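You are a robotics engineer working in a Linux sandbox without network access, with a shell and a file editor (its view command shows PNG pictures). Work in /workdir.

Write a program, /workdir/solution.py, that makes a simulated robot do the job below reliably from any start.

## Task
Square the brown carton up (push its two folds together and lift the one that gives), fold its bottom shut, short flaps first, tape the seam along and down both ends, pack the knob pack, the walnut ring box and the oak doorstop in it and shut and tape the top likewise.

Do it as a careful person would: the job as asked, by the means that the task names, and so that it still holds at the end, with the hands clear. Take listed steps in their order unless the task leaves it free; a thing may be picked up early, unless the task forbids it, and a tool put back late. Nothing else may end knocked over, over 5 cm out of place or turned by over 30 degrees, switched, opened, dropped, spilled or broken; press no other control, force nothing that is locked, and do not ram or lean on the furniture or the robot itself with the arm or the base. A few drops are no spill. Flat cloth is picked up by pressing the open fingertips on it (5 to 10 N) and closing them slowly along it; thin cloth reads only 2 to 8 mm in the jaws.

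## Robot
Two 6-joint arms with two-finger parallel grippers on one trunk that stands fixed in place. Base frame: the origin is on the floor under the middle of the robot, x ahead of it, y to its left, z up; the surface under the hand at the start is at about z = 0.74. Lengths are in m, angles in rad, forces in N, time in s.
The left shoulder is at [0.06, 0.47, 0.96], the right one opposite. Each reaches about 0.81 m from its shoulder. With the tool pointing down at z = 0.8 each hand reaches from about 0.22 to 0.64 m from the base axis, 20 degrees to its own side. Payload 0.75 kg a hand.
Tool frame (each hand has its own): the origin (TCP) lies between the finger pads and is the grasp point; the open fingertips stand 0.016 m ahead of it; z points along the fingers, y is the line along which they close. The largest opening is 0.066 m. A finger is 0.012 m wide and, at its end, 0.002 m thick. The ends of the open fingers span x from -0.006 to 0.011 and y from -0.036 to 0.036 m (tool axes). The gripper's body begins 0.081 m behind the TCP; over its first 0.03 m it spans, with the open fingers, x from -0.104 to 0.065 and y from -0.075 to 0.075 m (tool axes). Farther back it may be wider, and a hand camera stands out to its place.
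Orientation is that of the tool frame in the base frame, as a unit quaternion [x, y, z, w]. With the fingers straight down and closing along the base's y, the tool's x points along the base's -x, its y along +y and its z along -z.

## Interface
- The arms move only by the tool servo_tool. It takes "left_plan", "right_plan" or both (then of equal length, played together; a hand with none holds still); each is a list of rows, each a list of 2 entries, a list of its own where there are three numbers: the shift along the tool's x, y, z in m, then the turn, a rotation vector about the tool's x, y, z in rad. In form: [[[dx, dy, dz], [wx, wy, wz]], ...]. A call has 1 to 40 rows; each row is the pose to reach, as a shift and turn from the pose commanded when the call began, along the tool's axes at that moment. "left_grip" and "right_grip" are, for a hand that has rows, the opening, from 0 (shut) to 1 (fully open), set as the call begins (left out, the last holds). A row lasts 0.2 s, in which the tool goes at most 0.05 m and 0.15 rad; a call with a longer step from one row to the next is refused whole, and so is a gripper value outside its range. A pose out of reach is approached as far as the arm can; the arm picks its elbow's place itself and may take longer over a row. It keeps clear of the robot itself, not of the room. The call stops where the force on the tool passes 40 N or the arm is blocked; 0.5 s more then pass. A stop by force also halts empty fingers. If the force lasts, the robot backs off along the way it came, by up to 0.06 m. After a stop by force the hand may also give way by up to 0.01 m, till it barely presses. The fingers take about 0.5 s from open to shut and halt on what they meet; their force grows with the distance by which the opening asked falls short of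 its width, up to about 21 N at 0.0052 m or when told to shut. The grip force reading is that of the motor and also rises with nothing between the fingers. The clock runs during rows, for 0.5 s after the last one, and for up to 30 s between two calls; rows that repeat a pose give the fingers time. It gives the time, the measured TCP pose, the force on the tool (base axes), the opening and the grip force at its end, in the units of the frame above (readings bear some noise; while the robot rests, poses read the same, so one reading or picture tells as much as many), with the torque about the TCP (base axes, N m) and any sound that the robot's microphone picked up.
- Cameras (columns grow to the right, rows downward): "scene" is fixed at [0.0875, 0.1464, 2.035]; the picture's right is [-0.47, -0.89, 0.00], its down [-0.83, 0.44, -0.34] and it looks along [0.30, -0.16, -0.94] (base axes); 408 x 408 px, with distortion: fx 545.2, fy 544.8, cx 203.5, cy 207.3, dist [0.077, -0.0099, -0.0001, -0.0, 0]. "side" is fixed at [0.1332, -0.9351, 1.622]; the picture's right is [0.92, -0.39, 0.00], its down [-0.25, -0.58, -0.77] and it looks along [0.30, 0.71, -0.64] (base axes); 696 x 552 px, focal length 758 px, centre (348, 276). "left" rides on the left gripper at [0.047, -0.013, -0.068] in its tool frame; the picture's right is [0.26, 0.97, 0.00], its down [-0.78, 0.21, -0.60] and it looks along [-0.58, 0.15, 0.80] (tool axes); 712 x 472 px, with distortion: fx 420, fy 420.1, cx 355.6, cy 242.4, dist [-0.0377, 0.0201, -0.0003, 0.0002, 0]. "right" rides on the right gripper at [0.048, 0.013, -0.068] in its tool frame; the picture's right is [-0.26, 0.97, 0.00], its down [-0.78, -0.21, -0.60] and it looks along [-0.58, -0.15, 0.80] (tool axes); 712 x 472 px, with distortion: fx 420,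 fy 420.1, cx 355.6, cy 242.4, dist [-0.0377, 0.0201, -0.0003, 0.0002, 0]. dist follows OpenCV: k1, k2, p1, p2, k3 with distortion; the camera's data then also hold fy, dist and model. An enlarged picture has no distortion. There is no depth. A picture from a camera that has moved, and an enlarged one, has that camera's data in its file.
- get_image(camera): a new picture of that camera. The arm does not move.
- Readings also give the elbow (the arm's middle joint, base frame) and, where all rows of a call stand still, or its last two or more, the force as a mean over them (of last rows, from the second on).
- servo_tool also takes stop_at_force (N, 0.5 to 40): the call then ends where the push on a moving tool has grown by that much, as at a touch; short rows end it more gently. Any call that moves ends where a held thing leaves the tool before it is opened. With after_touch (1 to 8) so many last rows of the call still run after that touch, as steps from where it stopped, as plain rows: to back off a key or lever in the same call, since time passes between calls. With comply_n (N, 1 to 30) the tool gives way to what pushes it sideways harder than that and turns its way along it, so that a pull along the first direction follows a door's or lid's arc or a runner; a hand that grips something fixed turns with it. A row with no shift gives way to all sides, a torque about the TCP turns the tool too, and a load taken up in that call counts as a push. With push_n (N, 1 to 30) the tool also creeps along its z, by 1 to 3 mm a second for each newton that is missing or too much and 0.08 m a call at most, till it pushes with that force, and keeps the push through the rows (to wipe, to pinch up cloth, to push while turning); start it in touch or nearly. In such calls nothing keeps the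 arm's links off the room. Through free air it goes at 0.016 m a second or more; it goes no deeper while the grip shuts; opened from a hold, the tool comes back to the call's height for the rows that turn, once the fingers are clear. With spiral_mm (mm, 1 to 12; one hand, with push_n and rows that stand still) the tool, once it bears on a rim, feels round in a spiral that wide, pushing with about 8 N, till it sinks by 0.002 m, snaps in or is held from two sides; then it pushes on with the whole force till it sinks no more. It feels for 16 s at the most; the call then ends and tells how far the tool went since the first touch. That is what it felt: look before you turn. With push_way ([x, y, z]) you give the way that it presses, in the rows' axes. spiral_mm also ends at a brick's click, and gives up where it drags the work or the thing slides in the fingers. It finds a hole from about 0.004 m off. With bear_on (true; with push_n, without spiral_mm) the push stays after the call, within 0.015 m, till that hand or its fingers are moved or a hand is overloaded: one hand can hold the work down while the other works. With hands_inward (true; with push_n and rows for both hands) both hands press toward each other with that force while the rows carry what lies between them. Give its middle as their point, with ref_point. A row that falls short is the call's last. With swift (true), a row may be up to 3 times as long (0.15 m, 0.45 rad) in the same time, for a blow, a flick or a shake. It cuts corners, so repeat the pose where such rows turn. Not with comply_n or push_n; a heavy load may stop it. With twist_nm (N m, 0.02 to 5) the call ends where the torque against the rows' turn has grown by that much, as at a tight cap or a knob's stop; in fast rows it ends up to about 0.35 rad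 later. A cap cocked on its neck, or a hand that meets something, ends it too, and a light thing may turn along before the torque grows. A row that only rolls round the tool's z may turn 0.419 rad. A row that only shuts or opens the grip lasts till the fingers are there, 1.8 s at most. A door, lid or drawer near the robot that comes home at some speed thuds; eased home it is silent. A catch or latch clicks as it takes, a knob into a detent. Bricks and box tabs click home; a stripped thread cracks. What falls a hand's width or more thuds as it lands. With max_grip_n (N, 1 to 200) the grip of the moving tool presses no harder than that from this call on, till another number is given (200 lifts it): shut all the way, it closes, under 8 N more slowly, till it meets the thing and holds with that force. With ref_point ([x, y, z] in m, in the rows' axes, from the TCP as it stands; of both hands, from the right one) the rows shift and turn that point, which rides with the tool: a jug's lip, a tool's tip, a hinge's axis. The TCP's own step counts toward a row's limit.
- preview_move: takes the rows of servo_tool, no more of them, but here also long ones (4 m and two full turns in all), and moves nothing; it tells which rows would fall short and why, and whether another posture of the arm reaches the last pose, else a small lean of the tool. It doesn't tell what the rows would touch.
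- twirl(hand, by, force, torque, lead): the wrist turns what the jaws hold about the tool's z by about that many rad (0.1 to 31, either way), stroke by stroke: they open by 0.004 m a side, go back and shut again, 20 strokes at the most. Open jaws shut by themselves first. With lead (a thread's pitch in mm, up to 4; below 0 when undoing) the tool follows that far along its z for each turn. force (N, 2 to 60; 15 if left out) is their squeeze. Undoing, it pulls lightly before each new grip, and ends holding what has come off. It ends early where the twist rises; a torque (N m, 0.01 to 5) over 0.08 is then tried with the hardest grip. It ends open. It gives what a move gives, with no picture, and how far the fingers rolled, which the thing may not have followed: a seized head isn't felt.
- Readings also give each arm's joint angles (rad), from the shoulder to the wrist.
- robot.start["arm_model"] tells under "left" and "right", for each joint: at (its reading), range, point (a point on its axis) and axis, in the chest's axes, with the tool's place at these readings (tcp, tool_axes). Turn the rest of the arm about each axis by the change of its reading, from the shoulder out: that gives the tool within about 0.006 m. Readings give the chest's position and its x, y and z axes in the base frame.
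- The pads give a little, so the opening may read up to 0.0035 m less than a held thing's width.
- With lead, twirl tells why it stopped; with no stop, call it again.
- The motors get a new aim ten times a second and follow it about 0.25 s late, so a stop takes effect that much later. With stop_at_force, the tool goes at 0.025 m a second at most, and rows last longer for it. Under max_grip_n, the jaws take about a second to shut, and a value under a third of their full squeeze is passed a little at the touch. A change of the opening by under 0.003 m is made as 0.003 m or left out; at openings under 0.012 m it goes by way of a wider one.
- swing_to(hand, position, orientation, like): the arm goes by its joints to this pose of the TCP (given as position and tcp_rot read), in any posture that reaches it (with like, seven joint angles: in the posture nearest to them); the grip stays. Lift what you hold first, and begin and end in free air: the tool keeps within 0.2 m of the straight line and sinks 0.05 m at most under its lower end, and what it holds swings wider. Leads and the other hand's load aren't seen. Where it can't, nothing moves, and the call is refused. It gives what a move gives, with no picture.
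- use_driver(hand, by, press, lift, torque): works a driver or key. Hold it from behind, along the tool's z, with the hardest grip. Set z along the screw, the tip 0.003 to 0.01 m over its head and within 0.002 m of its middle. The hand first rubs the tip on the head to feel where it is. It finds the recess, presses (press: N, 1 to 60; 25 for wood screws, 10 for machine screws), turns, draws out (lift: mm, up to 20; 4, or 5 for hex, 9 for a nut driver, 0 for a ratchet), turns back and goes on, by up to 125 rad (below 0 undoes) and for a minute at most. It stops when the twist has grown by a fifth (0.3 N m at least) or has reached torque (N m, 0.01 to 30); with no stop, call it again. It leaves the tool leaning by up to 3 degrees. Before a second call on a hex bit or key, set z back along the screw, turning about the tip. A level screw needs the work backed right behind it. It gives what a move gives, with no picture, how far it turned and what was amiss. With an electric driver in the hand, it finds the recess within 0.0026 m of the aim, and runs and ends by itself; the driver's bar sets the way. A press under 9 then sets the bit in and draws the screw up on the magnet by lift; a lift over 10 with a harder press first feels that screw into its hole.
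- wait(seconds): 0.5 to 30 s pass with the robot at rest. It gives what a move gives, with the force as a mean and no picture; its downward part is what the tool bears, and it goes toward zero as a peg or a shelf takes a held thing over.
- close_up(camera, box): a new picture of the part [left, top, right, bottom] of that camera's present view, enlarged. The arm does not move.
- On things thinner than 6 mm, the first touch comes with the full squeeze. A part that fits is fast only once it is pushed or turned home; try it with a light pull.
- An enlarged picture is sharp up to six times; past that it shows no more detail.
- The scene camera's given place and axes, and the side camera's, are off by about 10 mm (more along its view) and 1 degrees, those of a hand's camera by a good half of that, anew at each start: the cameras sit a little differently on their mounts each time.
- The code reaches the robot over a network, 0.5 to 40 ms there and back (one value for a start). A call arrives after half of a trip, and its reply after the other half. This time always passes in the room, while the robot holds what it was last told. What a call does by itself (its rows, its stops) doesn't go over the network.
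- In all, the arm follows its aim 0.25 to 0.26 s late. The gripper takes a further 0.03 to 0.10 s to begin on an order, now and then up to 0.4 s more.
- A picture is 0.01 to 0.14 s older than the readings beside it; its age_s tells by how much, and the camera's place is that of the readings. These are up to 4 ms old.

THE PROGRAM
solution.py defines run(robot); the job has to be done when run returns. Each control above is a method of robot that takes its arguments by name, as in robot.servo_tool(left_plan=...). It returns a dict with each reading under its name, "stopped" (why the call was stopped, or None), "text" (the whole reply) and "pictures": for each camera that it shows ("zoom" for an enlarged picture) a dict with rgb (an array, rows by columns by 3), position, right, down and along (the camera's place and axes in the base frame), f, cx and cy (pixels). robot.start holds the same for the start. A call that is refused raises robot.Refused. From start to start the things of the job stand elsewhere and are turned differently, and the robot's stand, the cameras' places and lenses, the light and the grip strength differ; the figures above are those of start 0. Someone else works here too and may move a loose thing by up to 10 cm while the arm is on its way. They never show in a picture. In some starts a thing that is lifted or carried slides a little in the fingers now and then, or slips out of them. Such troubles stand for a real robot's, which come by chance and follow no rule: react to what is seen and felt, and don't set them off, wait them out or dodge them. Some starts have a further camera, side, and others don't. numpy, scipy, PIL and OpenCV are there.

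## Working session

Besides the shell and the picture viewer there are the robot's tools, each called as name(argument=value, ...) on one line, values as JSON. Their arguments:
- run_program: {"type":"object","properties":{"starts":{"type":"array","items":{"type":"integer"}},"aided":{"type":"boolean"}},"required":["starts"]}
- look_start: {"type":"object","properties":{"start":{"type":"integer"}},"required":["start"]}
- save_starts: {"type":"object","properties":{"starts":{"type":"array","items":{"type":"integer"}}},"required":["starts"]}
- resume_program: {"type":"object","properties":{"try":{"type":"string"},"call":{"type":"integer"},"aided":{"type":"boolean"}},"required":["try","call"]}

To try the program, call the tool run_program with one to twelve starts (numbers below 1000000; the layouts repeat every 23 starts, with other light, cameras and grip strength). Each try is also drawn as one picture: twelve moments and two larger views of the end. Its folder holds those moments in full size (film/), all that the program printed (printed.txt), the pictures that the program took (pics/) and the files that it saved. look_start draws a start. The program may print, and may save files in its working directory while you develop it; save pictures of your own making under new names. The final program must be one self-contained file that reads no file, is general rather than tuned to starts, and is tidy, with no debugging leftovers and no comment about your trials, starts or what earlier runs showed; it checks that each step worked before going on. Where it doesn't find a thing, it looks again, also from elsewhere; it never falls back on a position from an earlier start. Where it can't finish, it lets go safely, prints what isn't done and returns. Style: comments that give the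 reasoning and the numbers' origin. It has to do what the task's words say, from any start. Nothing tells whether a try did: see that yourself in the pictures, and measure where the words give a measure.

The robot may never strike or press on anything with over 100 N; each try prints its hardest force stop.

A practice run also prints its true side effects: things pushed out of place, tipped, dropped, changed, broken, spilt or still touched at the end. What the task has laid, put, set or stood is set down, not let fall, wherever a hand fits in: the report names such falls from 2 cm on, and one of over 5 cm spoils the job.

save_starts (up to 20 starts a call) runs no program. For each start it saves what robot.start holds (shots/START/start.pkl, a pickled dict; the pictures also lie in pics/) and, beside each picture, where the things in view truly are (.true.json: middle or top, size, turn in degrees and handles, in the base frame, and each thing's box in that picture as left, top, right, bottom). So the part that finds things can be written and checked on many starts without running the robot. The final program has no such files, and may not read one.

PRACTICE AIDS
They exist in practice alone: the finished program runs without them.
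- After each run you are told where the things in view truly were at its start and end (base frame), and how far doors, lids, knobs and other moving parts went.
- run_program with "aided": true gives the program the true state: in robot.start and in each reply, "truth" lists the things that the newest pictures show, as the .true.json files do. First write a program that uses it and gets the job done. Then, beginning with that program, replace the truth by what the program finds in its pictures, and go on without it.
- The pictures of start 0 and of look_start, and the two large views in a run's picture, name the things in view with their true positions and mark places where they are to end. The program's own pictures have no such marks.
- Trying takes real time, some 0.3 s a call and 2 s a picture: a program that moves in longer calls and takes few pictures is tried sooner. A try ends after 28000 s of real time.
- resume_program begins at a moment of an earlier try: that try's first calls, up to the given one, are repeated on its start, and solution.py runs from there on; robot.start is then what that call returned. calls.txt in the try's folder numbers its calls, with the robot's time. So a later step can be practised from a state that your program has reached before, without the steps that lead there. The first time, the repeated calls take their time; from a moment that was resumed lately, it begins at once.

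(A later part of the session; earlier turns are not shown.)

run_program(starts=[179,148,152,158,150,184,185,186,187,188,189,190])

```text
start 179: the program ran to its end; ended at 1483 s after 823 calls; force stops 0; side effects: none; picture: runs/118_start179/film.png
truly, at the start (base frame, m): knob pack middle [0.433, 0.049, 0.756], turned 142.0 degrees; brown carton inside top [0.326, -0.136, 0.808], turned -21.0 degrees; walnut ring box middle [0.32, 0.132, 0.759], turned 68.0 degrees; oak doorstop middle [0.469, 0.224, 0.757], turned -31.0 degrees; brown carton back bottom flap middle [0.433, -0.22, 0.75], turned to 0.0 degrees (shut 90.0, open 0.0); brown carton back wall middle [0.462, -0.145, 0.75], turned to 178.0 degrees (shut 90.0, open 0.0); brown carton front bottom flap middle [0.312, -0.173, 0.742], turned to 0.0 degrees (shut 90.0, open 0.0); brown carton left bottom flap middle [0.285, -0.158, 0.748], turned to 0.0 degrees (shut 90.0, open 0.0); brown carton left wall middle [0.313, -0.086, 0.748], turned to 2.0 degrees (shut 90.0, open 0.0); brown carton right bottom flap middle [0.462, -0.228, 0.744], turned to -0.0 degrees (shut 90.0, open 0.0); brown carton right wall middle [0.491, -0.156, 0.744], turned to 2.0 degrees (shut 90.0, open 0.0); brown carton back top flap middle [0.492, -0.069, 0.75], turned to 0.0 degrees (shut 90.0, open 0.0); brown carton front top flap middle [0.371, -0.021, 0.742], turned to 0.0 degrees (shut 90.0, open 0.0); brown carton left top flap middle [0.342, -0.014, 0.748], turned to 0.0 degrees (shut 90.0, open 0.0); brown carton right top flap middle [0.519, -0.083, 0.744], turned to -0.0 degrees (shut 90.0, open 0.0); red tape gun middle [0.423, -0.367, 0.769], turned 3.0 degrees
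truly, at the end (base frame, m): brown carton middle [0.322, -0.09, 0.79], turned 145.0 degrees; knob pack middle [0.406, -0.082, 0.763], turned 53.0 degrees; brown carton inside top [0.36, -0.035, 0.748], turned 145.0 degrees; walnut ring box middle [0.376, -0.004, 0.763], turned -35.0 degrees; oak doorstop middle [0.303, -0.003, 0.764], turned -124.0 degrees; red tape gun middle [0.418, -0.366, 0.769], turned 3.0 degrees
truly, parts that move: brown carton back bottom flap turns from 90 (shut) to 0 (open) degrees: 0 at the start, 0 to 90.4 on the way, 90 at the end; brown carton back wall turns from 90 (shut) to 0 (open) degrees: 178 at the start, 45 to 178 on the way, 91.8 at the end; brown carton front bottom flap turns from 90 (shut) to 0 (open) degrees: 0 at the start, 0 to 90.5 on the way, 90 at the end; brown carton left bottom flap turns from 90 (shut) to 0 (open) degrees: 0 at the start, -10.4 to 147.4 on the way, 89.7 at the end; brown carton left wall turns from 90 (shut) to 0 (open) degrees: 2 at the start, 2 to 135 on the way, 88.2 at the end; brown carton right bottom flap turns from 90 (shut) to 0 (open) degrees: -0 at the start, -12.4 to 144.4 on the way, 89.7 at the end; brown carton right wall turns from 90 (shut) to 0 (open) degrees: 2 at the start, 2 to 135 on the way, 88.2 at the end; brown carton back top flap turns from 90 (shut) to 0 (open) degrees: 0 at the start, -0.7 to 90.4 on the way, 90.4 at the end
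The carton is packed, shut and taped.

start 148: the program ran to its end; ended at 1557 s after 860 calls; force stops 0; side effects: none; picture: runs/118_start148/film.png
truly, at the start (base frame, m): brown carton middle [0.455, -0.186, 0.742], turned -74.0 degrees; knob pack middle [0.524, 0.018, 0.756], turned 136.0 degrees; brown carton inside top [0.415, -0.198, 0.808], turned -74.0 degrees; walnut ring box middle [0.325, -0.009, 0.759], turned 9.0 degrees; oak doorstop middle [0.459, 0.124, 0.757], turned 167.0 degrees; brown carton back bottom flap middle [0.412, -0.333, 0.75], turned to 0.0 degrees (shut 90.0, open 0.0); brown carton back wall middle [0.491, -0.311, 0.75], turned to 178.0 degrees (shut 90.0, open 0.0); brown carton front bottom flap middle [0.377, -0.208, 0.742], turned to 0.0 degrees (shut 90.0, open 0.0); brown carton left bottom flap middle [0.372, -0.178, 0.748], turned to 0.0 degrees (shut 90.0, open 0.0); brown carton left wall middle [0.447, -0.157, 0.748], turned to 2.0 degrees (shut 90.0, open 0.0); brown carton back top flap middle [0.569, -0.289, 0.75], turned to 0.0 degrees (shut 90.0, open 0.0); brown carton front top flap middle [0.533, -0.164, 0.742], turned to 0.0 degrees (shut 90.0, open 0.0); red tape gun middle [0.457, -0.492, 0.769], turned 5.0 degrees; brown carton left top flap middle [0.521, -0.136, 0.748], turned to 0.0 degrees (shut 90.0, open 0.0); carton leaflet middle [0.742, -0.212, 0.873], turned -90.0 degrees
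truly, at the end (base frame, m): brown carton middle [0.321, -0.091, 0.79], turned 145.0 degrees; knob pack middle [0.4, -0.077, 0.763], turned 55.0 degrees; brown carton inside top [0.359, -0.037, 0.748], turned 145.0 degrees; walnut ring box middle [0.337, -0.059, 0.764], turned 55.0 degrees; oak doorstop middle [0.309, 0.005, 0.764], turned 54.0 degrees; red tape gun middle [0.465, -0.489, 0.769], turned 5.0 degrees
truly, parts that move: brown carton back bottom flap turns from 90 (shut) to 0 (open) degrees: 0 at the start, -0.9 to 90.4 on the way, 90 at the end; brown carton back wall turns from 90 (shut) to 0 (open) degrees: 178 at the start, 45 to 178 on the way, 93 at the end; brown carton front bottom flap turns from 90 (shut) to 0 (open) degrees: 0 at the start, -0.6 to 90.4 on the way, 90 at the end; brown carton left bottom flap turns from 90 (shut) to 0 (open) degrees: 0 at the start, -11.7 to 147.4 on the way, 89.7 at the end; brown carton left wall turns from 90 (shut) to 0 (open) degrees: 2 at the start, 2 to 135.1 on the way, 87 at the end; brown carton back top flap turns from 90 (shut) to 0 (open) degrees: 0 at the start, -0.6 to 90.4 on the way, 90.4 at the end; brown carton front top flap turns from 90 (shut) to 0 (open) degrees: 0 at the start, -2.2 to 90.4 on the way, 90.3 at the end; brown carton left top flap turns from 90 (shut) to 0 (open) degrees: 0 at the start, -0.1 to 145.4 on the way, 90.1 at the end
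The carton is packed, shut and taped.

start 152: the program ran to its end; ended at 1950 s after 1074 calls; force stops 0; side effects: none; picture: runs/118_start152/film.png
truly, at the start (base frame, m): brown carton middle [0.424, -0.128, 0.742], turned -81.0 degrees; knob pack middle [0.612, 0.048, 0.756], turned -90.0 degrees; brown carton inside top [0.382, -0.135, 0.808], turned -81.0 degrees; walnut ring box middle [0.373, 0.04, 0.759], turned -61.0 degrees; oak doorstop middle [0.467, 0.191, 0.757], turned 178.0 degrees; brown carton back wall middle [0.444, -0.257, 0.75], turned to 178.0 degrees (shut 90.0, open 0.0); brown carton back top flap middle [0.524, -0.244, 0.75], turned to 0.0 degrees (shut 90.0, open 0.0); brown carton back bottom flap middle [0.363, -0.269, 0.75], turned to 0.0 degrees (shut 90.0, open 0.0); red tape gun middle [0.498, -0.439, 0.769], turned 15.0 degrees; brown carton front top flap middle [0.504, -0.116, 0.742], turned to 0.0 degrees (shut 90.0, open 0.0); brown carton left wall middle [0.419, -0.099, 0.748], turned to 2.0 degrees (shut 90.0, open 0.0); brown carton front bottom flap middle [0.343, -0.141, 0.742], turned to 0.0 degrees (shut 90.0, open 0.0); brown carton left top flap middle [0.496, -0.087, 0.748], turned to 0.0 degrees (shut 90.0, open 0.0); brown carton left bottom flap middle [0.343, -0.11, 0.748], turned to 0.0 degrees (shut 90.0, open 0.0); carton leaflet middle [0.819, -0.155, 0.873], turned -90.0 degrees
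truly, at the end (base frame, m): brown carton middle [0.321, -0.094, 0.79], turned 146.0 degrees; knob pack middle [0.398, -0.081, 0.763], turned -125.0 degrees; brown carton inside top [0.359, -0.039, 0.748], turned 146.0 degrees; walnut ring box middle [0.37, -0.012, 0.764], turned -126.0 degrees; oak doorstop middle [0.299, -0.003, 0.764], turned -125.0 degrees; red tape gun middle [0.51, -0.438, 0.769], turned 15.0 degrees
truly, parts that move: brown carton back wall turns from 90 (shut) to 0 (open) degrees: 178 at the start, 45 to 178 on the way, 93 at the end; brown carton back top flap turns from 90 (shut) to 0 (open) degrees: 0 at the start, -2.3 to 90.4 on the way, 90.4 at the end; brown carton back bottom flap turns from 90 (shut) to 0 (open) degrees: 0 at the start, 0 to 90.4 on the way, 90.1 at the end; brown carton front top flap turns from 90 (shut) to 0 (open) degrees: 0 at the start, -3.1 to 90.4 on the way, 90.3 at the end; brown carton left wall turns from 90 (shut) to 0 (open) degrees: 2 at the start, 2 to 135 on the way, 87 at the end; brown carton front bottom flap turns from 90 (shut) to 0 (open) degrees: 0 at the start, 0 to 90.4 on the way, 90 at the end; brown carton left top flap turns from 90 (shut) to 0 (open) degrees: 0 at the start, 0 to 145.3 on the way, 90 at the end; brown carton left bottom flap turns from 90 (shut) to 0 (open) degrees: 0 at the start, -9.8 to 147.8 on the way, 89.7 at the end
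Trouble: the carton is not to be seen
Trouble: the tape does not run all along the seam and down both ends
The carton is packed, shut and taped.

start 158: the program ran to its end; ended at 2388 s after 1400 calls; force stops 0; side effects: none; picture: runs/118_start158/film.png
truly, at the start (base frame, m): brown carton middle [0.44, -0.14, 0.742], turned -90.0 degrees; knob pack middle [0.612, -0.049, 0.756], turned 121.0 degrees; brown carton inside top [0.398, -0.14, 0.808], turned -90.0 degrees; walnut ring box middle [0.323, 0.123, 0.759], turned 63.0 degrees; oak doorstop middle [0.546, 0.146, 0.757], turned 142.0 degrees; brown carton back bottom flap middle [0.359, -0.27, 0.75], turned to 0.0 degrees (shut 90.0, open 0.0); brown carton back wall middle [0.44, -0.27, 0.75], turned to 178.0 degrees (shut 90.0, open 0.0); brown carton right bottom flap middle [0.363, -0.3, 0.744], turned to -0.0 degrees (shut 90.0, open 0.0); brown carton right wall middle [0.44, -0.3, 0.744], turned to 2.0 degrees (shut 90.0, open 0.0); brown carton back top flap middle [0.521, -0.27, 0.75], turned to 0.0 degrees (shut 90.0, open 0.0); brown carton front bottom flap middle [0.359, -0.14, 0.742], turned to 0.0 degrees (shut 90.0, open 0.0); brown carton right top flap middle [0.517, -0.3, 0.744], turned to -0.0 degrees (shut 90.0, open 0.0); brown carton left bottom flap middle [0.363, -0.11, 0.748], turned to 0.0 degrees (shut 90.0, open 0.0); brown carton left wall middle [0.44, -0.11, 0.748], turned to 2.0 degrees (shut 90.0, open 0.0); brown carton front top flap middle [0.521, -0.14, 0.742], turned to 0.0 degrees (shut 90.0, open 0.0); brown carton left top flap middle [0.517, -0.11, 0.748], turned to 0.0 degrees (shut 90.0, open 0.0)
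truly, at the end (base frame, m): brown carton middle [0.327, -0.097, 0.79], turned 144.0 degrees; knob pack middle [0.423, -0.072, 0.763], turned -125.0 degrees; brown carton inside top [0.366, -0.043, 0.748], turned 144.0 degrees; walnut ring box middle [0.345, -0.068, 0.762], turned -37.0 degrees; oak doorstop middle [0.316, -0.008, 0.764], turned -124.0 degrees; red tape gun middle [0.485, -0.509, 0.769], turned 10.0 degrees
truly, parts that move: brown carton back bottom flap turns from 90 (shut) to 0 (open) degrees: 0 at the start, -1.8 to 90.4 on the way, 90 at the end; brown carton back wall turns from 90 (shut) to 0 (open) degrees: 178 at the start, 45 to 178 on the way, 91.6 at the end; brown carton right bottom flap turns from 90 (shut) to 0 (open) degrees: -0 at the start, -9.4 to 147.2 on the way, 89.7 at the end; brown carton right wall turns from 90 (shut) to 0 (open) degrees: 2 at the start, 2 to 135 on the way, 88.4 at the end; brown carton back top flap turns from 90 (shut) to 0 (open) degrees: 0 at the start, -2.4 to 90.4 on the way, 90.4 at the end; brown carton front bottom flap turns from 90 (shut) to 0 (open) degrees: 0 at the start, -1.5 to 90.6 on the way, 90 at the end; brown carton right top flap turns from 90 (shut) to 0 (open) degrees: -0 at the start, -0 to 142.2 on the way, 90 at the end; brown carton left bottom flap turns from 90 (shut) to 0 (open) degrees: 0 at the start, -12.6 to 147.5 on the way, 89.7 at the end
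Trouble: the tape gun is not in the hand
Trouble: the tape gun is not in the hand
Trouble: stopped in row 7 (left hand): the held thing left the tool; the commanded pose is now the measured one
Trouble: the walnut ring box is not held squarely
Trouble: the walnut ring box is not held squarely
The carton is packed, shut and taped.

start 150: the program ran to its end; ended at 1241 s after 718 calls; force stops 0; side effects: none; picture: runs/118_start150/film.png
truly, at the start (base frame, m): brown carton middle [0.415, -0.146, 0.742], turned -78.0 degrees; knob pack middle [0.491, 0.047, 0.756], turned 176.0 degrees; brown carton inside top [0.373, -0.155, 0.808], turned -78.0 degrees; walnut ring box middle [0.545, 0.129, 0.759], turned -49.0 degrees; oak doorstop middle [0.336, 0.127, 0.757], turned 179.0 degrees; brown carton back bottom flap middle [0.362, -0.29, 0.75], turned to 0.0 degrees (shut 90.0, open 0.0); brown carton front bottom flap middle [0.335, -0.163, 0.742], turned to 0.0 degrees (shut 90.0, open 0.0); brown carton left bottom flap middle [0.333, -0.133, 0.748], turned to 0.0 degrees (shut 90.0, open 0.0); brown carton back wall middle [0.442, -0.273, 0.75], turned to 178.0 degrees (shut 90.0, open 0.0); brown carton right bottom flap middle [0.372, -0.319, 0.744], turned to -0.0 degrees (shut 90.0, open 0.0); brown carton left wall middle [0.408, -0.117, 0.748], turned to 2.0 degrees (shut 90.0, open 0.0); brown carton right wall middle [0.448, -0.303, 0.744], turned to 2.0 degrees (shut 90.0, open 0.0); brown carton back top flap middle [0.521, -0.256, 0.75], turned to 0.0 degrees (shut 90.0, open 0.0); brown carton left top flap middle [0.484, -0.1, 0.748], turned to 0.0 degrees (shut 90.0, open 0.0); brown carton front top flap middle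 [0.494, -0.129, 0.742], turned to 0.0 degrees (shut 90.0, open 0.0); brown carton right top flap middle [0.524, -0.286, 0.744], turned to -0.0 degrees (shut 90.0, open 0.0)
truly, at the end (base frame, m): brown carton middle [0.368, -0.082, 0.79], turned 179.0 degrees; knob pack middle [0.429, -0.027, 0.763], turned 86.0 degrees; brown carton inside top [0.369, -0.015, 0.748], turned 179.0 degrees; walnut ring box middle [0.51, 0.046, 0.759], turned -48.0 degrees; oak doorstop middle [0.304, -0.007, 0.764], turned 87.0 degrees; red tape gun middle [0.418, -0.498, 0.769], turned 10.0 degrees
truly, parts that move: brown carton back bottom flap turns from 90 (shut) to 0 (open) degrees: 0 at the start, 0 to 90.4 on the way, 90.2 at the end; brown carton front bottom flap turns from 90 (shut) to 0 (open) degrees: 0 at the start, 0 to 90.4 on the way, 90.2 at the end; brown carton left bottom flap turns from 90 (shut) to 0 (open) degrees: 0 at the start, -11.3 to 146.9 on the way, 89.9 at the end; brown carton back wall turns from 90 (shut) to 0 (open) degrees: 178 at the start, 45 to 178 on the way, 92.8 at the end; brown carton right bottom flap turns from 90 (shut) to 0 (open) degrees: -0 at the start, -11.3 to 148 on the way, 89.9 at the end; brown carton left wall turns from 90 (shut) to 0 (open) degrees: 2 at the start, 2 to 135 on the way, 87.2 at the end; brown carton right wall turns from 90 (shut) to 0 (open) degrees: 2 at the start, 2 to 135 on the way, 87.2 at the end; brown carton back top flap turns from 90 (shut) to 0 (open) degrees: 0 at the start, -0.7 to 3.1 on the way, 0.9 at the end
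Trouble: the walnut ring box is not to be seen
Trouble: the walnut ring box is not to be seen
Trouble: the walnut ring box is not to be seen
Trouble: the walnut ring box is not to be seen
Not done: packing the third item; shutting and taping the top

start 184: the program ran to its end; ended at 1443 s after 823 calls; force stops 0; side effects: none; picture: runs/118_start184/film.png
truly, at the start (base frame, m): brown carton middle [0.391, -0.112, 0.742], turned -2.0 degrees; knob pack middle [0.325, 0.195, 0.756], turned -173.0 degrees; brown carton inside top [0.39, -0.154, 0.808], turned -2.0 degrees; walnut ring box middle [0.596, 0.178, 0.759], turned -127.0 degrees; oak doorstop middle [0.393, 0.102, 0.757], turned 30.0 degrees; brown carton left top flap middle [0.364, -0.033, 0.748], turned to 0.0 degrees (shut 90.0, open 0.0); brown carton front top flap middle [0.394, -0.03, 0.742], turned to 0.0 degrees (shut 90.0, open 0.0); brown carton left wall middle [0.361, -0.111, 0.748], turned to 2.0 degrees (shut 90.0, open 0.0); brown carton left bottom flap middle [0.359, -0.188, 0.748], turned to 0.0 degrees (shut 90.0, open 0.0); brown carton front bottom flap middle [0.388, -0.193, 0.742], turned to 0.0 degrees (shut 90.0, open 0.0); brown carton back top flap middle [0.524, -0.035, 0.75], turned to 0.0 degrees (shut 90.0, open 0.0); brown carton back wall middle [0.521, -0.116, 0.75], turned to 178.0 degrees (shut 90.0, open 0.0); brown carton back bottom flap middle [0.518, -0.197, 0.75], turned to 0.0 degrees (shut 90.0, open 0.0); red tape gun middle [0.455, -0.46, 0.769], turned 14.0 degrees
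truly, at the end (base frame, m): brown carton middle [0.326, -0.095, 0.79], turned 146.0 degrees; knob pack middle [0.408, -0.083, 0.763], turned 54.0 degrees; brown carton inside top [0.363, -0.04, 0.748], turned 146.0 degrees; walnut ring box middle [0.339, -0.066, 0.764], turned 146.0 degrees; oak doorstop middle [0.316, -0.003, 0.764], turned 53.0 degrees; red tape gun middle [0.453, -0.458, 0.769], turned 14.0 degrees
truly, parts that move: brown carton left top flap turns from 90 (shut) to 0 (open) degrees: 0 at the start, 0 to 145.4 on the way, 90 at the end; brown carton front top flap turns from 90 (shut) to 0 (open) degrees: 0 at the start, -3.2 to 90.4 on the way, 90.3 at the end; brown carton left wall turns from 90 (shut) to 0 (open) degrees: 2 at the start, 2 to 135 on the way, 87 at the end; brown carton left bottom flap turns from 90 (shut) to 0 (open) degrees: 0 at the start, -10 to 147.6 on the way, 89.7 at the end; brown carton front bottom flap turns from 90 (shut) to 0 (open) degrees: 0 at the start, -1.1 to 90.4 on the way, 90 at the end; brown carton back top flap turns from 90 (shut) to 0 (open) degrees: 0 at the start, -1 to 90.4 on the way, 90.4 at the end; brown carton back wall turns from 90 (shut) to 0 (open) degrees: 178 at the start, 45 to 178 on the way, 93 at the end; brown carton back bottom flap turns from 90 (shut) to 0 (open) degrees: 0 at the start, -1.8 to 90.4 on the way, 90 at the end
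The carton is packed, shut and taped.

start 185: the program ran to its end; ended at 1493 s after 855 calls; force stops 0; side effects: none; picture: runs/118_start185/film.png
truly, at the start (base frame, m): brown carton middle [0.457, -0.094, 0.742], turned -110.0 degrees; knob pack middle [0.571, 0.137, 0.756], turned 24.0 degrees; brown carton inside top [0.417, -0.079, 0.808], turned -110.0 degrees; walnut ring box middle [0.362, 0.078, 0.759], turned 71.0 degrees; oak doorstop middle [0.395, 0.205, 0.757], turned -154.0 degrees; brown carton back bottom flap middle [0.335, -0.187, 0.75], turned to 0.0 degrees (shut 90.0, open 0.0); brown carton right bottom flap middle [0.329, -0.217, 0.744], turned to -0.0 degrees (shut 90.0, open 0.0); brown carton back wall middle [0.412, -0.216, 0.75], turned to 178.0 degrees (shut 90.0, open 0.0); brown carton front bottom flap middle [0.38, -0.066, 0.742], turned to 0.0 degrees (shut 90.0, open 0.0); brown carton right wall middle [0.401, -0.244, 0.744], turned to 2.0 degrees (shut 90.0, open 0.0); brown carton left bottom flap middle [0.394, -0.039, 0.748], turned to 0.0 degrees (shut 90.0, open 0.0); brown carton left wall middle [0.467, -0.066, 0.748], turned to 2.0 degrees (shut 90.0, open 0.0); brown carton back top flap middle [0.488, -0.244, 0.75], turned to 0.0 degrees (shut 90.0, open 0.0); brown carton right top flap middle [0.474, -0.271, 0.744], turned to -0.0 degrees (shut 90.0, open 0.0); brown carton front top flap middle [0.533, -0.122, 0.742], turned to 0.0 degrees (shut 90.0, open 0.0); brown carton left top flap middle [0.54, -0.092, 0.748], turned to 0.0 degrees (shut 90.0, open 0.0)
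truly, at the end (base frame, m): brown carton middle [0.324, -0.088, 0.79], turned 144.0 degrees; knob pack middle [0.417, -0.062, 0.763], turned -124.0 degrees; brown carton inside top [0.363, -0.034, 0.748], turned 144.0 degrees; walnut ring box middle [0.377, -0.004, 0.763], turned 54.0 degrees; oak doorstop middle [0.312, 0.005, 0.764], turned -126.0 degrees; red tape gun middle [0.422, -0.423, 0.769], turned 13.0 degrees
truly, parts that move: brown carton back bottom flap turns from 90 (shut) to 0 (open) degrees: 0 at the start, -0.4 to 90.4 on the way, 90 at the end; brown carton right bottom flap turns from 90 (shut) to 0 (open) degrees: -0 at the start, -12.6 to 148.4 on the way, 89.7 at the end; brown carton back wall turns from 90 (shut) to 0 (open) degrees: 178 at the start, 45 to 178 on the way, 92.8 at the end; brown carton front bottom flap turns from 90 (shut) to 0 (open) degrees: 0 at the start, -0.4 to 90.4 on the way, 90 at the end; brown carton right wall turns from 90 (shut) to 0 (open) degrees: 2 at the start, 2 to 135 on the way, 87.2 at the end; brown carton left bottom flap turns from 90 (shut) to 0 (open) degrees: 0 at the start, -10.5 to 146.6 on the way, 89.7 at the end; brown carton left wall turns from 90 (shut) to 0 (open) degrees: 2 at the start, 2 to 135 on the way, 87.2 at the end; brown carton back top flap turns from 90 (shut) to 0 (open) degrees: 0 at the start, -0.9 to 90.4 on the way, 89.4 at the end
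The carton is packed, shut and taped.

start 186: the program ran to its end; ended at 1462 s after 825 calls; force stops 0; side effects: none; picture: runs/118_start186/film.png
truly, at the start (base frame, m): brown carton middle [0.352, -0.09, 0.742], turned -94.0 degrees; knob pack middle [0.533, 0.064, 0.756], turned 8.0 degrees; brown carton inside top [0.31, -0.087, 0.808], turned -94.0 degrees; walnut ring box middle [0.395, 0.084, 0.759], turned -30.0 degrees; oak doorstop middle [0.358, 0.196, 0.757], turned 122.0 degrees; brown carton left wall middle [0.354, -0.06, 0.748], turned to 2.0 degrees (shut 90.0, open 0.0); brown carton back wall middle [0.343, -0.219, 0.75], turned to 178.0 degrees (shut 90.0, open 0.0); brown carton front bottom flap middle [0.271, -0.084, 0.742], turned to 0.0 degrees (shut 90.0, open 0.0); brown carton left bottom flap middle [0.277, -0.054, 0.748], turned to 0.0 degrees (shut 90.0, open 0.0); brown carton back bottom flap middle [0.262, -0.213, 0.75], turned to 0.0 degrees (shut 90.0, open 0.0); brown carton left top flap middle [0.431, -0.065, 0.748], turned to 0.0 degrees (shut 90.0, open 0.0); brown carton front top flap middle [0.433, -0.096, 0.742], turned to 0.0 degrees (shut 90.0, open 0.0); brown carton back top flap middle [0.424, -0.225, 0.75], turned to 0.0 degrees (shut 90.0, open 0.0); red tape gun middle [0.415, -0.451, 0.769], turned 17.0 degrees; carton leaflet middle [0.709, -0.167, 0.873], turned -90.0 degrees
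truly, at the end (base frame, m): brown carton middle [0.327, -0.096, 0.79], turned 147.0 degrees; knob pack middle [0.41, -0.083, 0.763], turned -122.0 degrees; brown carton inside top [0.363, -0.04, 0.748], turned 147.0 degrees; walnut ring box middle [0.377, -0.01, 0.763], turned -34.0 degrees; oak doorstop middle [0.308, -0.011, 0.764], turned -120.0 degrees; red tape gun middle [0.414, -0.453, 0.769], turned 17.0 degrees
truly, parts that move: brown carton left wall turns from 90 (shut) to 0 (open) degrees: 2 at the start, 2 to 135 on the way, 87.1 at the end; brown carton back wall turns from 90 (shut) to 0 (open) degrees: 178 at the start, 45 to 178 on the way, 92.9 at the end; brown carton front bottom flap turns from 90 (shut) to 0 (open) degrees: 0 at the start, 0 to 90.4 on the way, 90 at the end; brown carton left bottom flap turns from 90 (shut) to 0 (open) degrees: 0 at the start, -11 to 147.4 on the way, 89.7 at the end; brown carton back bottom flap turns from 90 (shut) to 0 (open) degrees: 0 at the start, 0 to 90.4 on the way, 90 at the end; brown carton left top flap turns from 90 (shut) to 0 (open) degrees: 0 at the start, 0 to 145.6 on the way, 89.8 at the end; brown carton front top flap turns from 90 (shut) to 0 (open) degrees: 0 at the start, -2.1 to 90.4 on the way, 90.2 at the end; brown carton back top flap turns from 90 (shut) to 0 (open) degrees: 0 at the start, -1 to 90.1 on the way, 90.1 at the end
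The carton is packed, shut and taped.

start 187: the program ran to its end; ended at 1518 s after 837 calls; force stops 0; side effects: none; picture: runs/118_start187/film.png
truly, at the start (base frame, m): brown carton middle [0.499, -0.115, 0.742], turned -101.0 degrees; knob pack middle [0.5, 0.044, 0.756], turned -12.0 degrees; brown carton inside top [0.458, -0.107, 0.808], turned -101.0 degrees; walnut ring box middle [0.314, 0.145, 0.759], turned -36.0 degrees; oak doorstop middle [0.473, 0.19, 0.757], turned 162.0 degrees; brown carton front bottom flap middle [0.42, -0.099, 0.742], turned to 0.0 degrees (shut 90.0, open 0.0); brown carton left bottom flap middle [0.429, -0.071, 0.748], turned to 0.0 degrees (shut 90.0, open 0.0); brown carton back bottom flap middle [0.394, -0.227, 0.75], turned to 0.0 degrees (shut 90.0, open 0.0); brown carton left wall middle [0.505, -0.086, 0.748], turned to 2.0 degrees (shut 90.0, open 0.0); brown carton back wall middle [0.474, -0.243, 0.75], turned to 178.0 degrees (shut 90.0, open 0.0); brown carton left top flap middle [0.581, -0.101, 0.748], turned to 0.0 degrees (shut 90.0, open 0.0); brown carton front top flap middle [0.579, -0.131, 0.742], turned to 0.0 degrees (shut 90.0, open 0.0); brown carton back top flap middle [0.554, -0.259, 0.75], turned to 0.0 degrees (shut 90.0, open 0.0); red tape gun middle [0.467, -0.42, 0.769], turned 6.0 degrees
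truly, at the end (base frame, m): brown carton middle [0.327, -0.089, 0.79], turned 147.0 degrees; knob pack middle [0.409, -0.071, 0.763], turned -120.0 degrees; brown carton inside top [0.363, -0.033, 0.748], turned 147.0 degrees; walnut ring box middle [0.343, -0.056, 0.764], turned 57.0 degrees; oak doorstop middle [0.304, -0.001, 0.764], turned -121.0 degrees; red tape gun middle [0.468, -0.414, 0.769], turned 11.0 degrees
truly, parts that move: brown carton front bottom flap turns from 90 (shut) to 0 (open) degrees: 0 at the start, 0 to 90.4 on the way, 90 at the end; brown carton left bottom flap turns from 90 (shut) to 0 (open) degrees: 0 at the start, -12 to 147.6 on the way, 89.7 at the end; brown carton back bottom flap turns from 90 (shut) to 0 (open) degrees: 0 at the start, 0 to 90.4 on the way, 90 at the end; brown carton left wall turns from 90 (shut) to 0 (open) degrees: 2 at the start, 2 to 135 on the way, 87.1 at the end; brown carton back wall turns from 90 (shut) to 0 (open) degrees: 178 at the start, 45 to 178 on the way, 92.9 at the end; brown carton left top flap turns from 90 (shut) to 0 (open) degrees: 0 at the start, 0 to 145.3 on the way, 90 at the end; brown carton front top flap turns from 90 (shut) to 0 (open) degrees: 0 at the start, -2 to 90.4 on the way, 90.3 at the end; brown carton back top flap turns from 90 (shut) to 0 (open) degrees: 0 at the start, 0 to 90.4 on the way, 90.4 at the end
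Trouble: stopped in row 7 (left hand): the held thing left the tool; the commanded pose is now the measured one
Trouble: stopped in row 5 (left hand): the held thing left the tool; the commanded pose is now the measured one
The carton is packed, shut and taped.

start 188: the program ran to its end; ended at 2014 s after 1462 calls; force stops 0; side effects: none; picture: runs/118_start188/film.png
truly, at the start (base frame, m): brown carton middle [0.466, -0.102, 0.742], turned -105.0 degrees; knob pack middle [0.434, 0.086, 0.756], turned 160.0 degrees; brown carton inside top [0.426, -0.091, 0.808], turned -105.0 degrees; walnut ring box middle [0.313, -0.013, 0.759], turned -89.0 degrees; oak doorstop middle [0.51, 0.171, 0.757], turned 7.0 degrees; brown carton back bottom flap middle [0.354, -0.206, 0.75], turned to 0.0 degrees (shut 90.0, open 0.0); brown carton right bottom flap middle [0.35, -0.236, 0.744], turned to -0.0 degrees (shut 90.0, open 0.0); brown carton front bottom flap middle [0.388, -0.08, 0.742], turned to 0.0 degrees (shut 90.0, open 0.0); brown carton left bottom flap middle [0.4, -0.052, 0.748], turned to 0.0 degrees (shut 90.0, open 0.0); brown carton back wall middle [0.432, -0.227, 0.75], turned to 178.0 degrees (shut 90.0, open 0.0); brown carton right wall middle [0.424, -0.256, 0.744], turned to 2.0 degrees (shut 90.0, open 0.0); brown carton left wall middle [0.474, -0.073, 0.748], turned to 2.0 degrees (shut 90.0, open 0.0); brown carton back top flap middle [0.511, -0.249, 0.75], turned to 0.0 degrees (shut 90.0, open 0.0); brown carton right top flap middle [0.499, -0.277, 0.744], turned to -0.0 degrees (shut 90.0, open 0.0); brown carton front top flap middle [0.545, -0.123, 0.742], turned to 0.0 degrees (shut 90.0, open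 0.0); brown carton left top flap middle [0.549, -0.093, 0.748], turned to 0.0 degrees (shut 90.0, open 0.0)
truly, at the end (base frame, m): brown carton middle [0.371, -0.077, 0.79], turned 180.0 degrees; knob pack middle [0.55, 0.145, 0.787], turned -94.0 degrees; brown carton inside top [0.372, -0.01, 0.748], turned 180.0 degrees; walnut ring box middle [0.365, 0.025, 0.763], turned 90.0 degrees; oak doorstop middle [0.31, -0.002, 0.764], turned 93.0 degrees; red tape gun middle [0.457, -0.46, 0.769], turned 14.0 degrees
truly, parts that move: brown carton back bottom flap turns from 90 (shut) to 0 (open) degrees: 0 at the start, 0 to 90.4 on the way, 90.2 at the end; brown carton right bottom flap turns from 90 (shut) to 0 (open) degrees: -0 at the start, -10.8 to 147.8 on the way, 89.9 at the end; brown carton front bottom flap turns from 90 (shut) to 0 (open) degrees: 0 at the start, 0 to 90.4 on the way, 90.2 at the end; brown carton left bottom flap turns from 90 (shut) to 0 (open) degrees: 0 at the start, -12.6 to 147.8 on the way, 89.9 at the end; brown carton back wall turns from 90 (shut) to 0 (open) degrees: 178 at the start, 45 to 178 on the way, 92.8 at the end; brown carton right wall turns from 90 (shut) to 0 (open) degrees: 2 at the start, 2 to 135 on the way, 87.2 at the end; brown carton left wall turns from 90 (shut) to 0 (open) degrees: 2 at the start, 2 to 135 on the way, 87.2 at the end; brown carton back top flap turns from 90 (shut) to 0 (open) degrees: 0 at the start, -0.7 to 5.6 on the way, 0.7 at the end
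Trouble: stopped in row 7 (left hand): the held thing left the tool; the commanded pose is now the measured one
Trouble: stopped in row 5 (left hand): the held thing left the tool; the commanded pose is now the measured one
Trouble: there is no way to get at the knob pack
Trouble: there is no way to get at the knob pack
Trouble: there is no way to get at the knob pack
Trouble: the items cannot be put where they are needed
Trouble: there is no way to get at the knob pack
Trouble: there is no way to get at the knob pack
Trouble: the items cannot be put where they are needed
Trouble: there is no way to get at the knob pack
Trouble: there is no way to get at the knob pack
Trouble: the items cannot be put where they are needed
Trouble: there is no way to get at the knob pack
Trouble: there is no way to get at the knob pack
Trouble: the items cannot be put where they are needed
Trouble: there is no way to get at the knob pack
Trouble: there is no way to get at the knob pack
Trouble: the items cannot be put where they are needed
Not done: packing the third item; shutting and taping the top

start 189: the program ran to its end; ended at 1627 s after 942 calls; force stops 0; side effects: none; picture: runs/118_start189/film.png
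truly, at the start (base frame, m): brown carton middle [0.408, -0.118, 0.742], turned -118.0 degrees; knob pack middle [0.563, 0.187, 0.756], turned -176.0 degrees; brown carton inside top [0.371, -0.098, 0.808], turned -118.0 degrees; walnut ring box middle [0.391, 0.209, 0.759], turned -65.0 degrees; oak doorstop middle [0.446, 0.09, 0.757], turned 39.0 degrees; brown carton back top flap middle [0.417, -0.271, 0.75], turned to 0.0 degrees (shut 90.0, open 0.0); brown carton back wall middle [0.346, -0.232, 0.75], turned to 178.0 degrees (shut 90.0, open 0.0); brown carton right top flap middle [0.4, -0.296, 0.744], turned to -0.0 degrees (shut 90.0, open 0.0); brown carton front top flap middle [0.479, -0.157, 0.742], turned to 0.0 degrees (shut 90.0, open 0.0); brown carton right wall middle [0.331, -0.259, 0.744], turned to 2.0 degrees (shut 90.0, open 0.0); brown carton left top flap middle [0.49, -0.129, 0.748], turned to 0.0 degrees (shut 90.0, open 0.0); brown carton left wall middle [0.422, -0.092, 0.748], turned to 2.0 degrees (shut 90.0, open 0.0); red tape gun middle [0.424, -0.414, 0.769], turned 10.0 degrees; brown carton back bottom flap middle [0.274, -0.194, 0.75], turned to 0.0 degrees (shut 90.0, open 0.0); brown carton right bottom flap middle [0.264, -0.222, 0.744], turned to -0.0 degrees (shut 90.0, open 0.0); brown carton front bottom flap middle [0.336, -0.08, 0.742], turned to 0.0 degrees (shut 90.0, open 0.0)
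truly, at the end (base frame, m): brown carton middle [0.325, -0.087, 0.79], turned 146.0 degrees; knob pack middle [0.405, -0.074, 0.763], turned 53.0 degrees; brown carton inside top [0.362, -0.032, 0.748], turned 146.0 degrees; walnut ring box middle [0.377, -0.002, 0.763], turned -35.0 degrees; oak doorstop middle [0.308, 0.011, 0.764], turned 56.0 degrees; red tape gun middle [0.422, -0.41, 0.769], turned 16.0 degrees
truly, parts that move: brown carton back top flap turns from 90 (shut) to 0 (open) degrees: 0 at the start, -0.2 to 90.4 on the way, 90.4 at the end; brown carton back wall turns from 90 (shut) to 0 (open) degrees: 178 at the start, 45 to 178 on the way, 92.9 at the end; brown carton right top flap turns from 90 (shut) to 0 (open) degrees: -0 at the start, -0 to 142.3 on the way, 90 at the end; brown carton front top flap turns from 90 (shut) to 0 (open) degrees: 0 at the start, -1.5 to 90.4 on the way, 90.2 at the end; brown carton right wall turns from 90 (shut) to 0 (open) degrees: 2 at the start, 2 to 135 on the way, 87.1 at the end; brown carton left top flap turns from 90 (shut) to 0 (open) degrees: 0 at the start, 0 to 144.9 on the way, 90 at the end; brown carton left wall turns from 90 (shut) to 0 (open) degrees: 2 at the start, 2 to 135 on the way, 87.1 at the end; brown carton back bottom flap turns from 90 (shut) to 0 (open) degrees: 0 at the start, 0 to 90.4 on the way, 90 at the end
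Trouble: stopped in row 8 (right hand): the held thing left the tool; the commanded pose is now the measured one
The carton is packed, shut and taped.

start 190: the program ran to its end; ended at 1538 s after 870 calls; force stops 0; side effects: none; picture: runs/118_start190/film.png
truly, at the start (base frame, m): brown carton middle [0.321, -0.143, 0.742], turned -101.0 degrees; knob pack middle [0.517, -0.065, 0.756], turned -52.0 degrees; brown carton inside top [0.28, -0.135, 0.808], turned -101.0 degrees; walnut ring box middle [0.358, 0.026, 0.759], turned 142.0 degrees; oak doorstop middle [0.488, 0.101, 0.757], turned -169.0 degrees; brown carton back top flap middle [0.376, -0.286, 0.75], turned to 0.0 degrees (shut 90.0, open 0.0); brown carton back wall middle [0.297, -0.271, 0.75], turned to 178.0 degrees (shut 90.0, open 0.0); brown carton front top flap middle [0.401, -0.159, 0.742], turned to 0.0 degrees (shut 90.0, open 0.0); brown carton back bottom flap middle [0.217, -0.255, 0.75], turned to 0.0 degrees (shut 90.0, open 0.0); brown carton left top flap middle [0.403, -0.128, 0.748], turned to 0.0 degrees (shut 90.0, open 0.0); brown carton left wall middle [0.327, -0.114, 0.748], turned to 2.0 degrees (shut 90.0, open 0.0); brown carton left bottom flap middle [0.251, -0.099, 0.748], turned to 0.0 degrees (shut 90.0, open 0.0); red tape gun middle [0.415, -0.544, 0.769], turned 15.0 degrees; brown carton front bottom flap middle [0.241, -0.128, 0.742], turned to 0.0 degrees (shut 90.0, open 0.0); carton leaflet middle [0.706, -0.254, 0.873], turned -90.0 degrees; drawer leaflet middle [0.711, 0.2, 0.873], turned 90.0 degrees
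truly, at the end (base frame, m): brown carton middle [0.326, -0.087, 0.79], turned 146.0 degrees; knob pack middle [0.425, -0.059, 0.763], turned -124.0 degrees; brown carton inside top [0.363, -0.032, 0.748], turned 146.0 degrees; walnut ring box middle [0.377, -0.004, 0.763], turned 146.0 degrees; oak doorstop middle [0.31, -0.001, 0.764], turned -122.0 degrees; red tape gun middle [0.414, -0.547, 0.769], turned 15.0 degrees
truly, parts that move: brown carton back top flap turns from 90 (shut) to 0 (open) degrees: 0 at the start, -2.4 to 90.4 on the way, 90.4 at the end; brown carton back wall turns from 90 (shut) to 0 (open) degrees: 178 at the start, 45 to 178 on the way, 91.7 at the end; brown carton front top flap turns from 90 (shut) to 0 (open) degrees: 0 at the start, -1.4 to 90.5 on the way, 90.3 at the end; brown carton back bottom flap turns from 90 (shut) to 0 (open) degrees: 0 at the start, 0 to 90.5 on the way, 90 at the end; brown carton left top flap turns from 90 (shut) to 0 (open) degrees: 0 at the start, 0 to 145.6 on the way, 90 at the end; brown carton left wall turns from 90 (shut) to 0 (open) degrees: 2 at the start, 2 to 135.1 on the way, 88.3 at the end; brown carton left bottom flap turns from 90 (shut) to 0 (open) degrees: 0 at the start, -11.3 to 147 on the way, 89.7 at the end; brown carton front bottom flap turns from 90 (shut) to 0 (open) degrees: 0 at the start, 0 to 90.5 on the way, 90 at the end
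The carton is packed, shut and taped.
```

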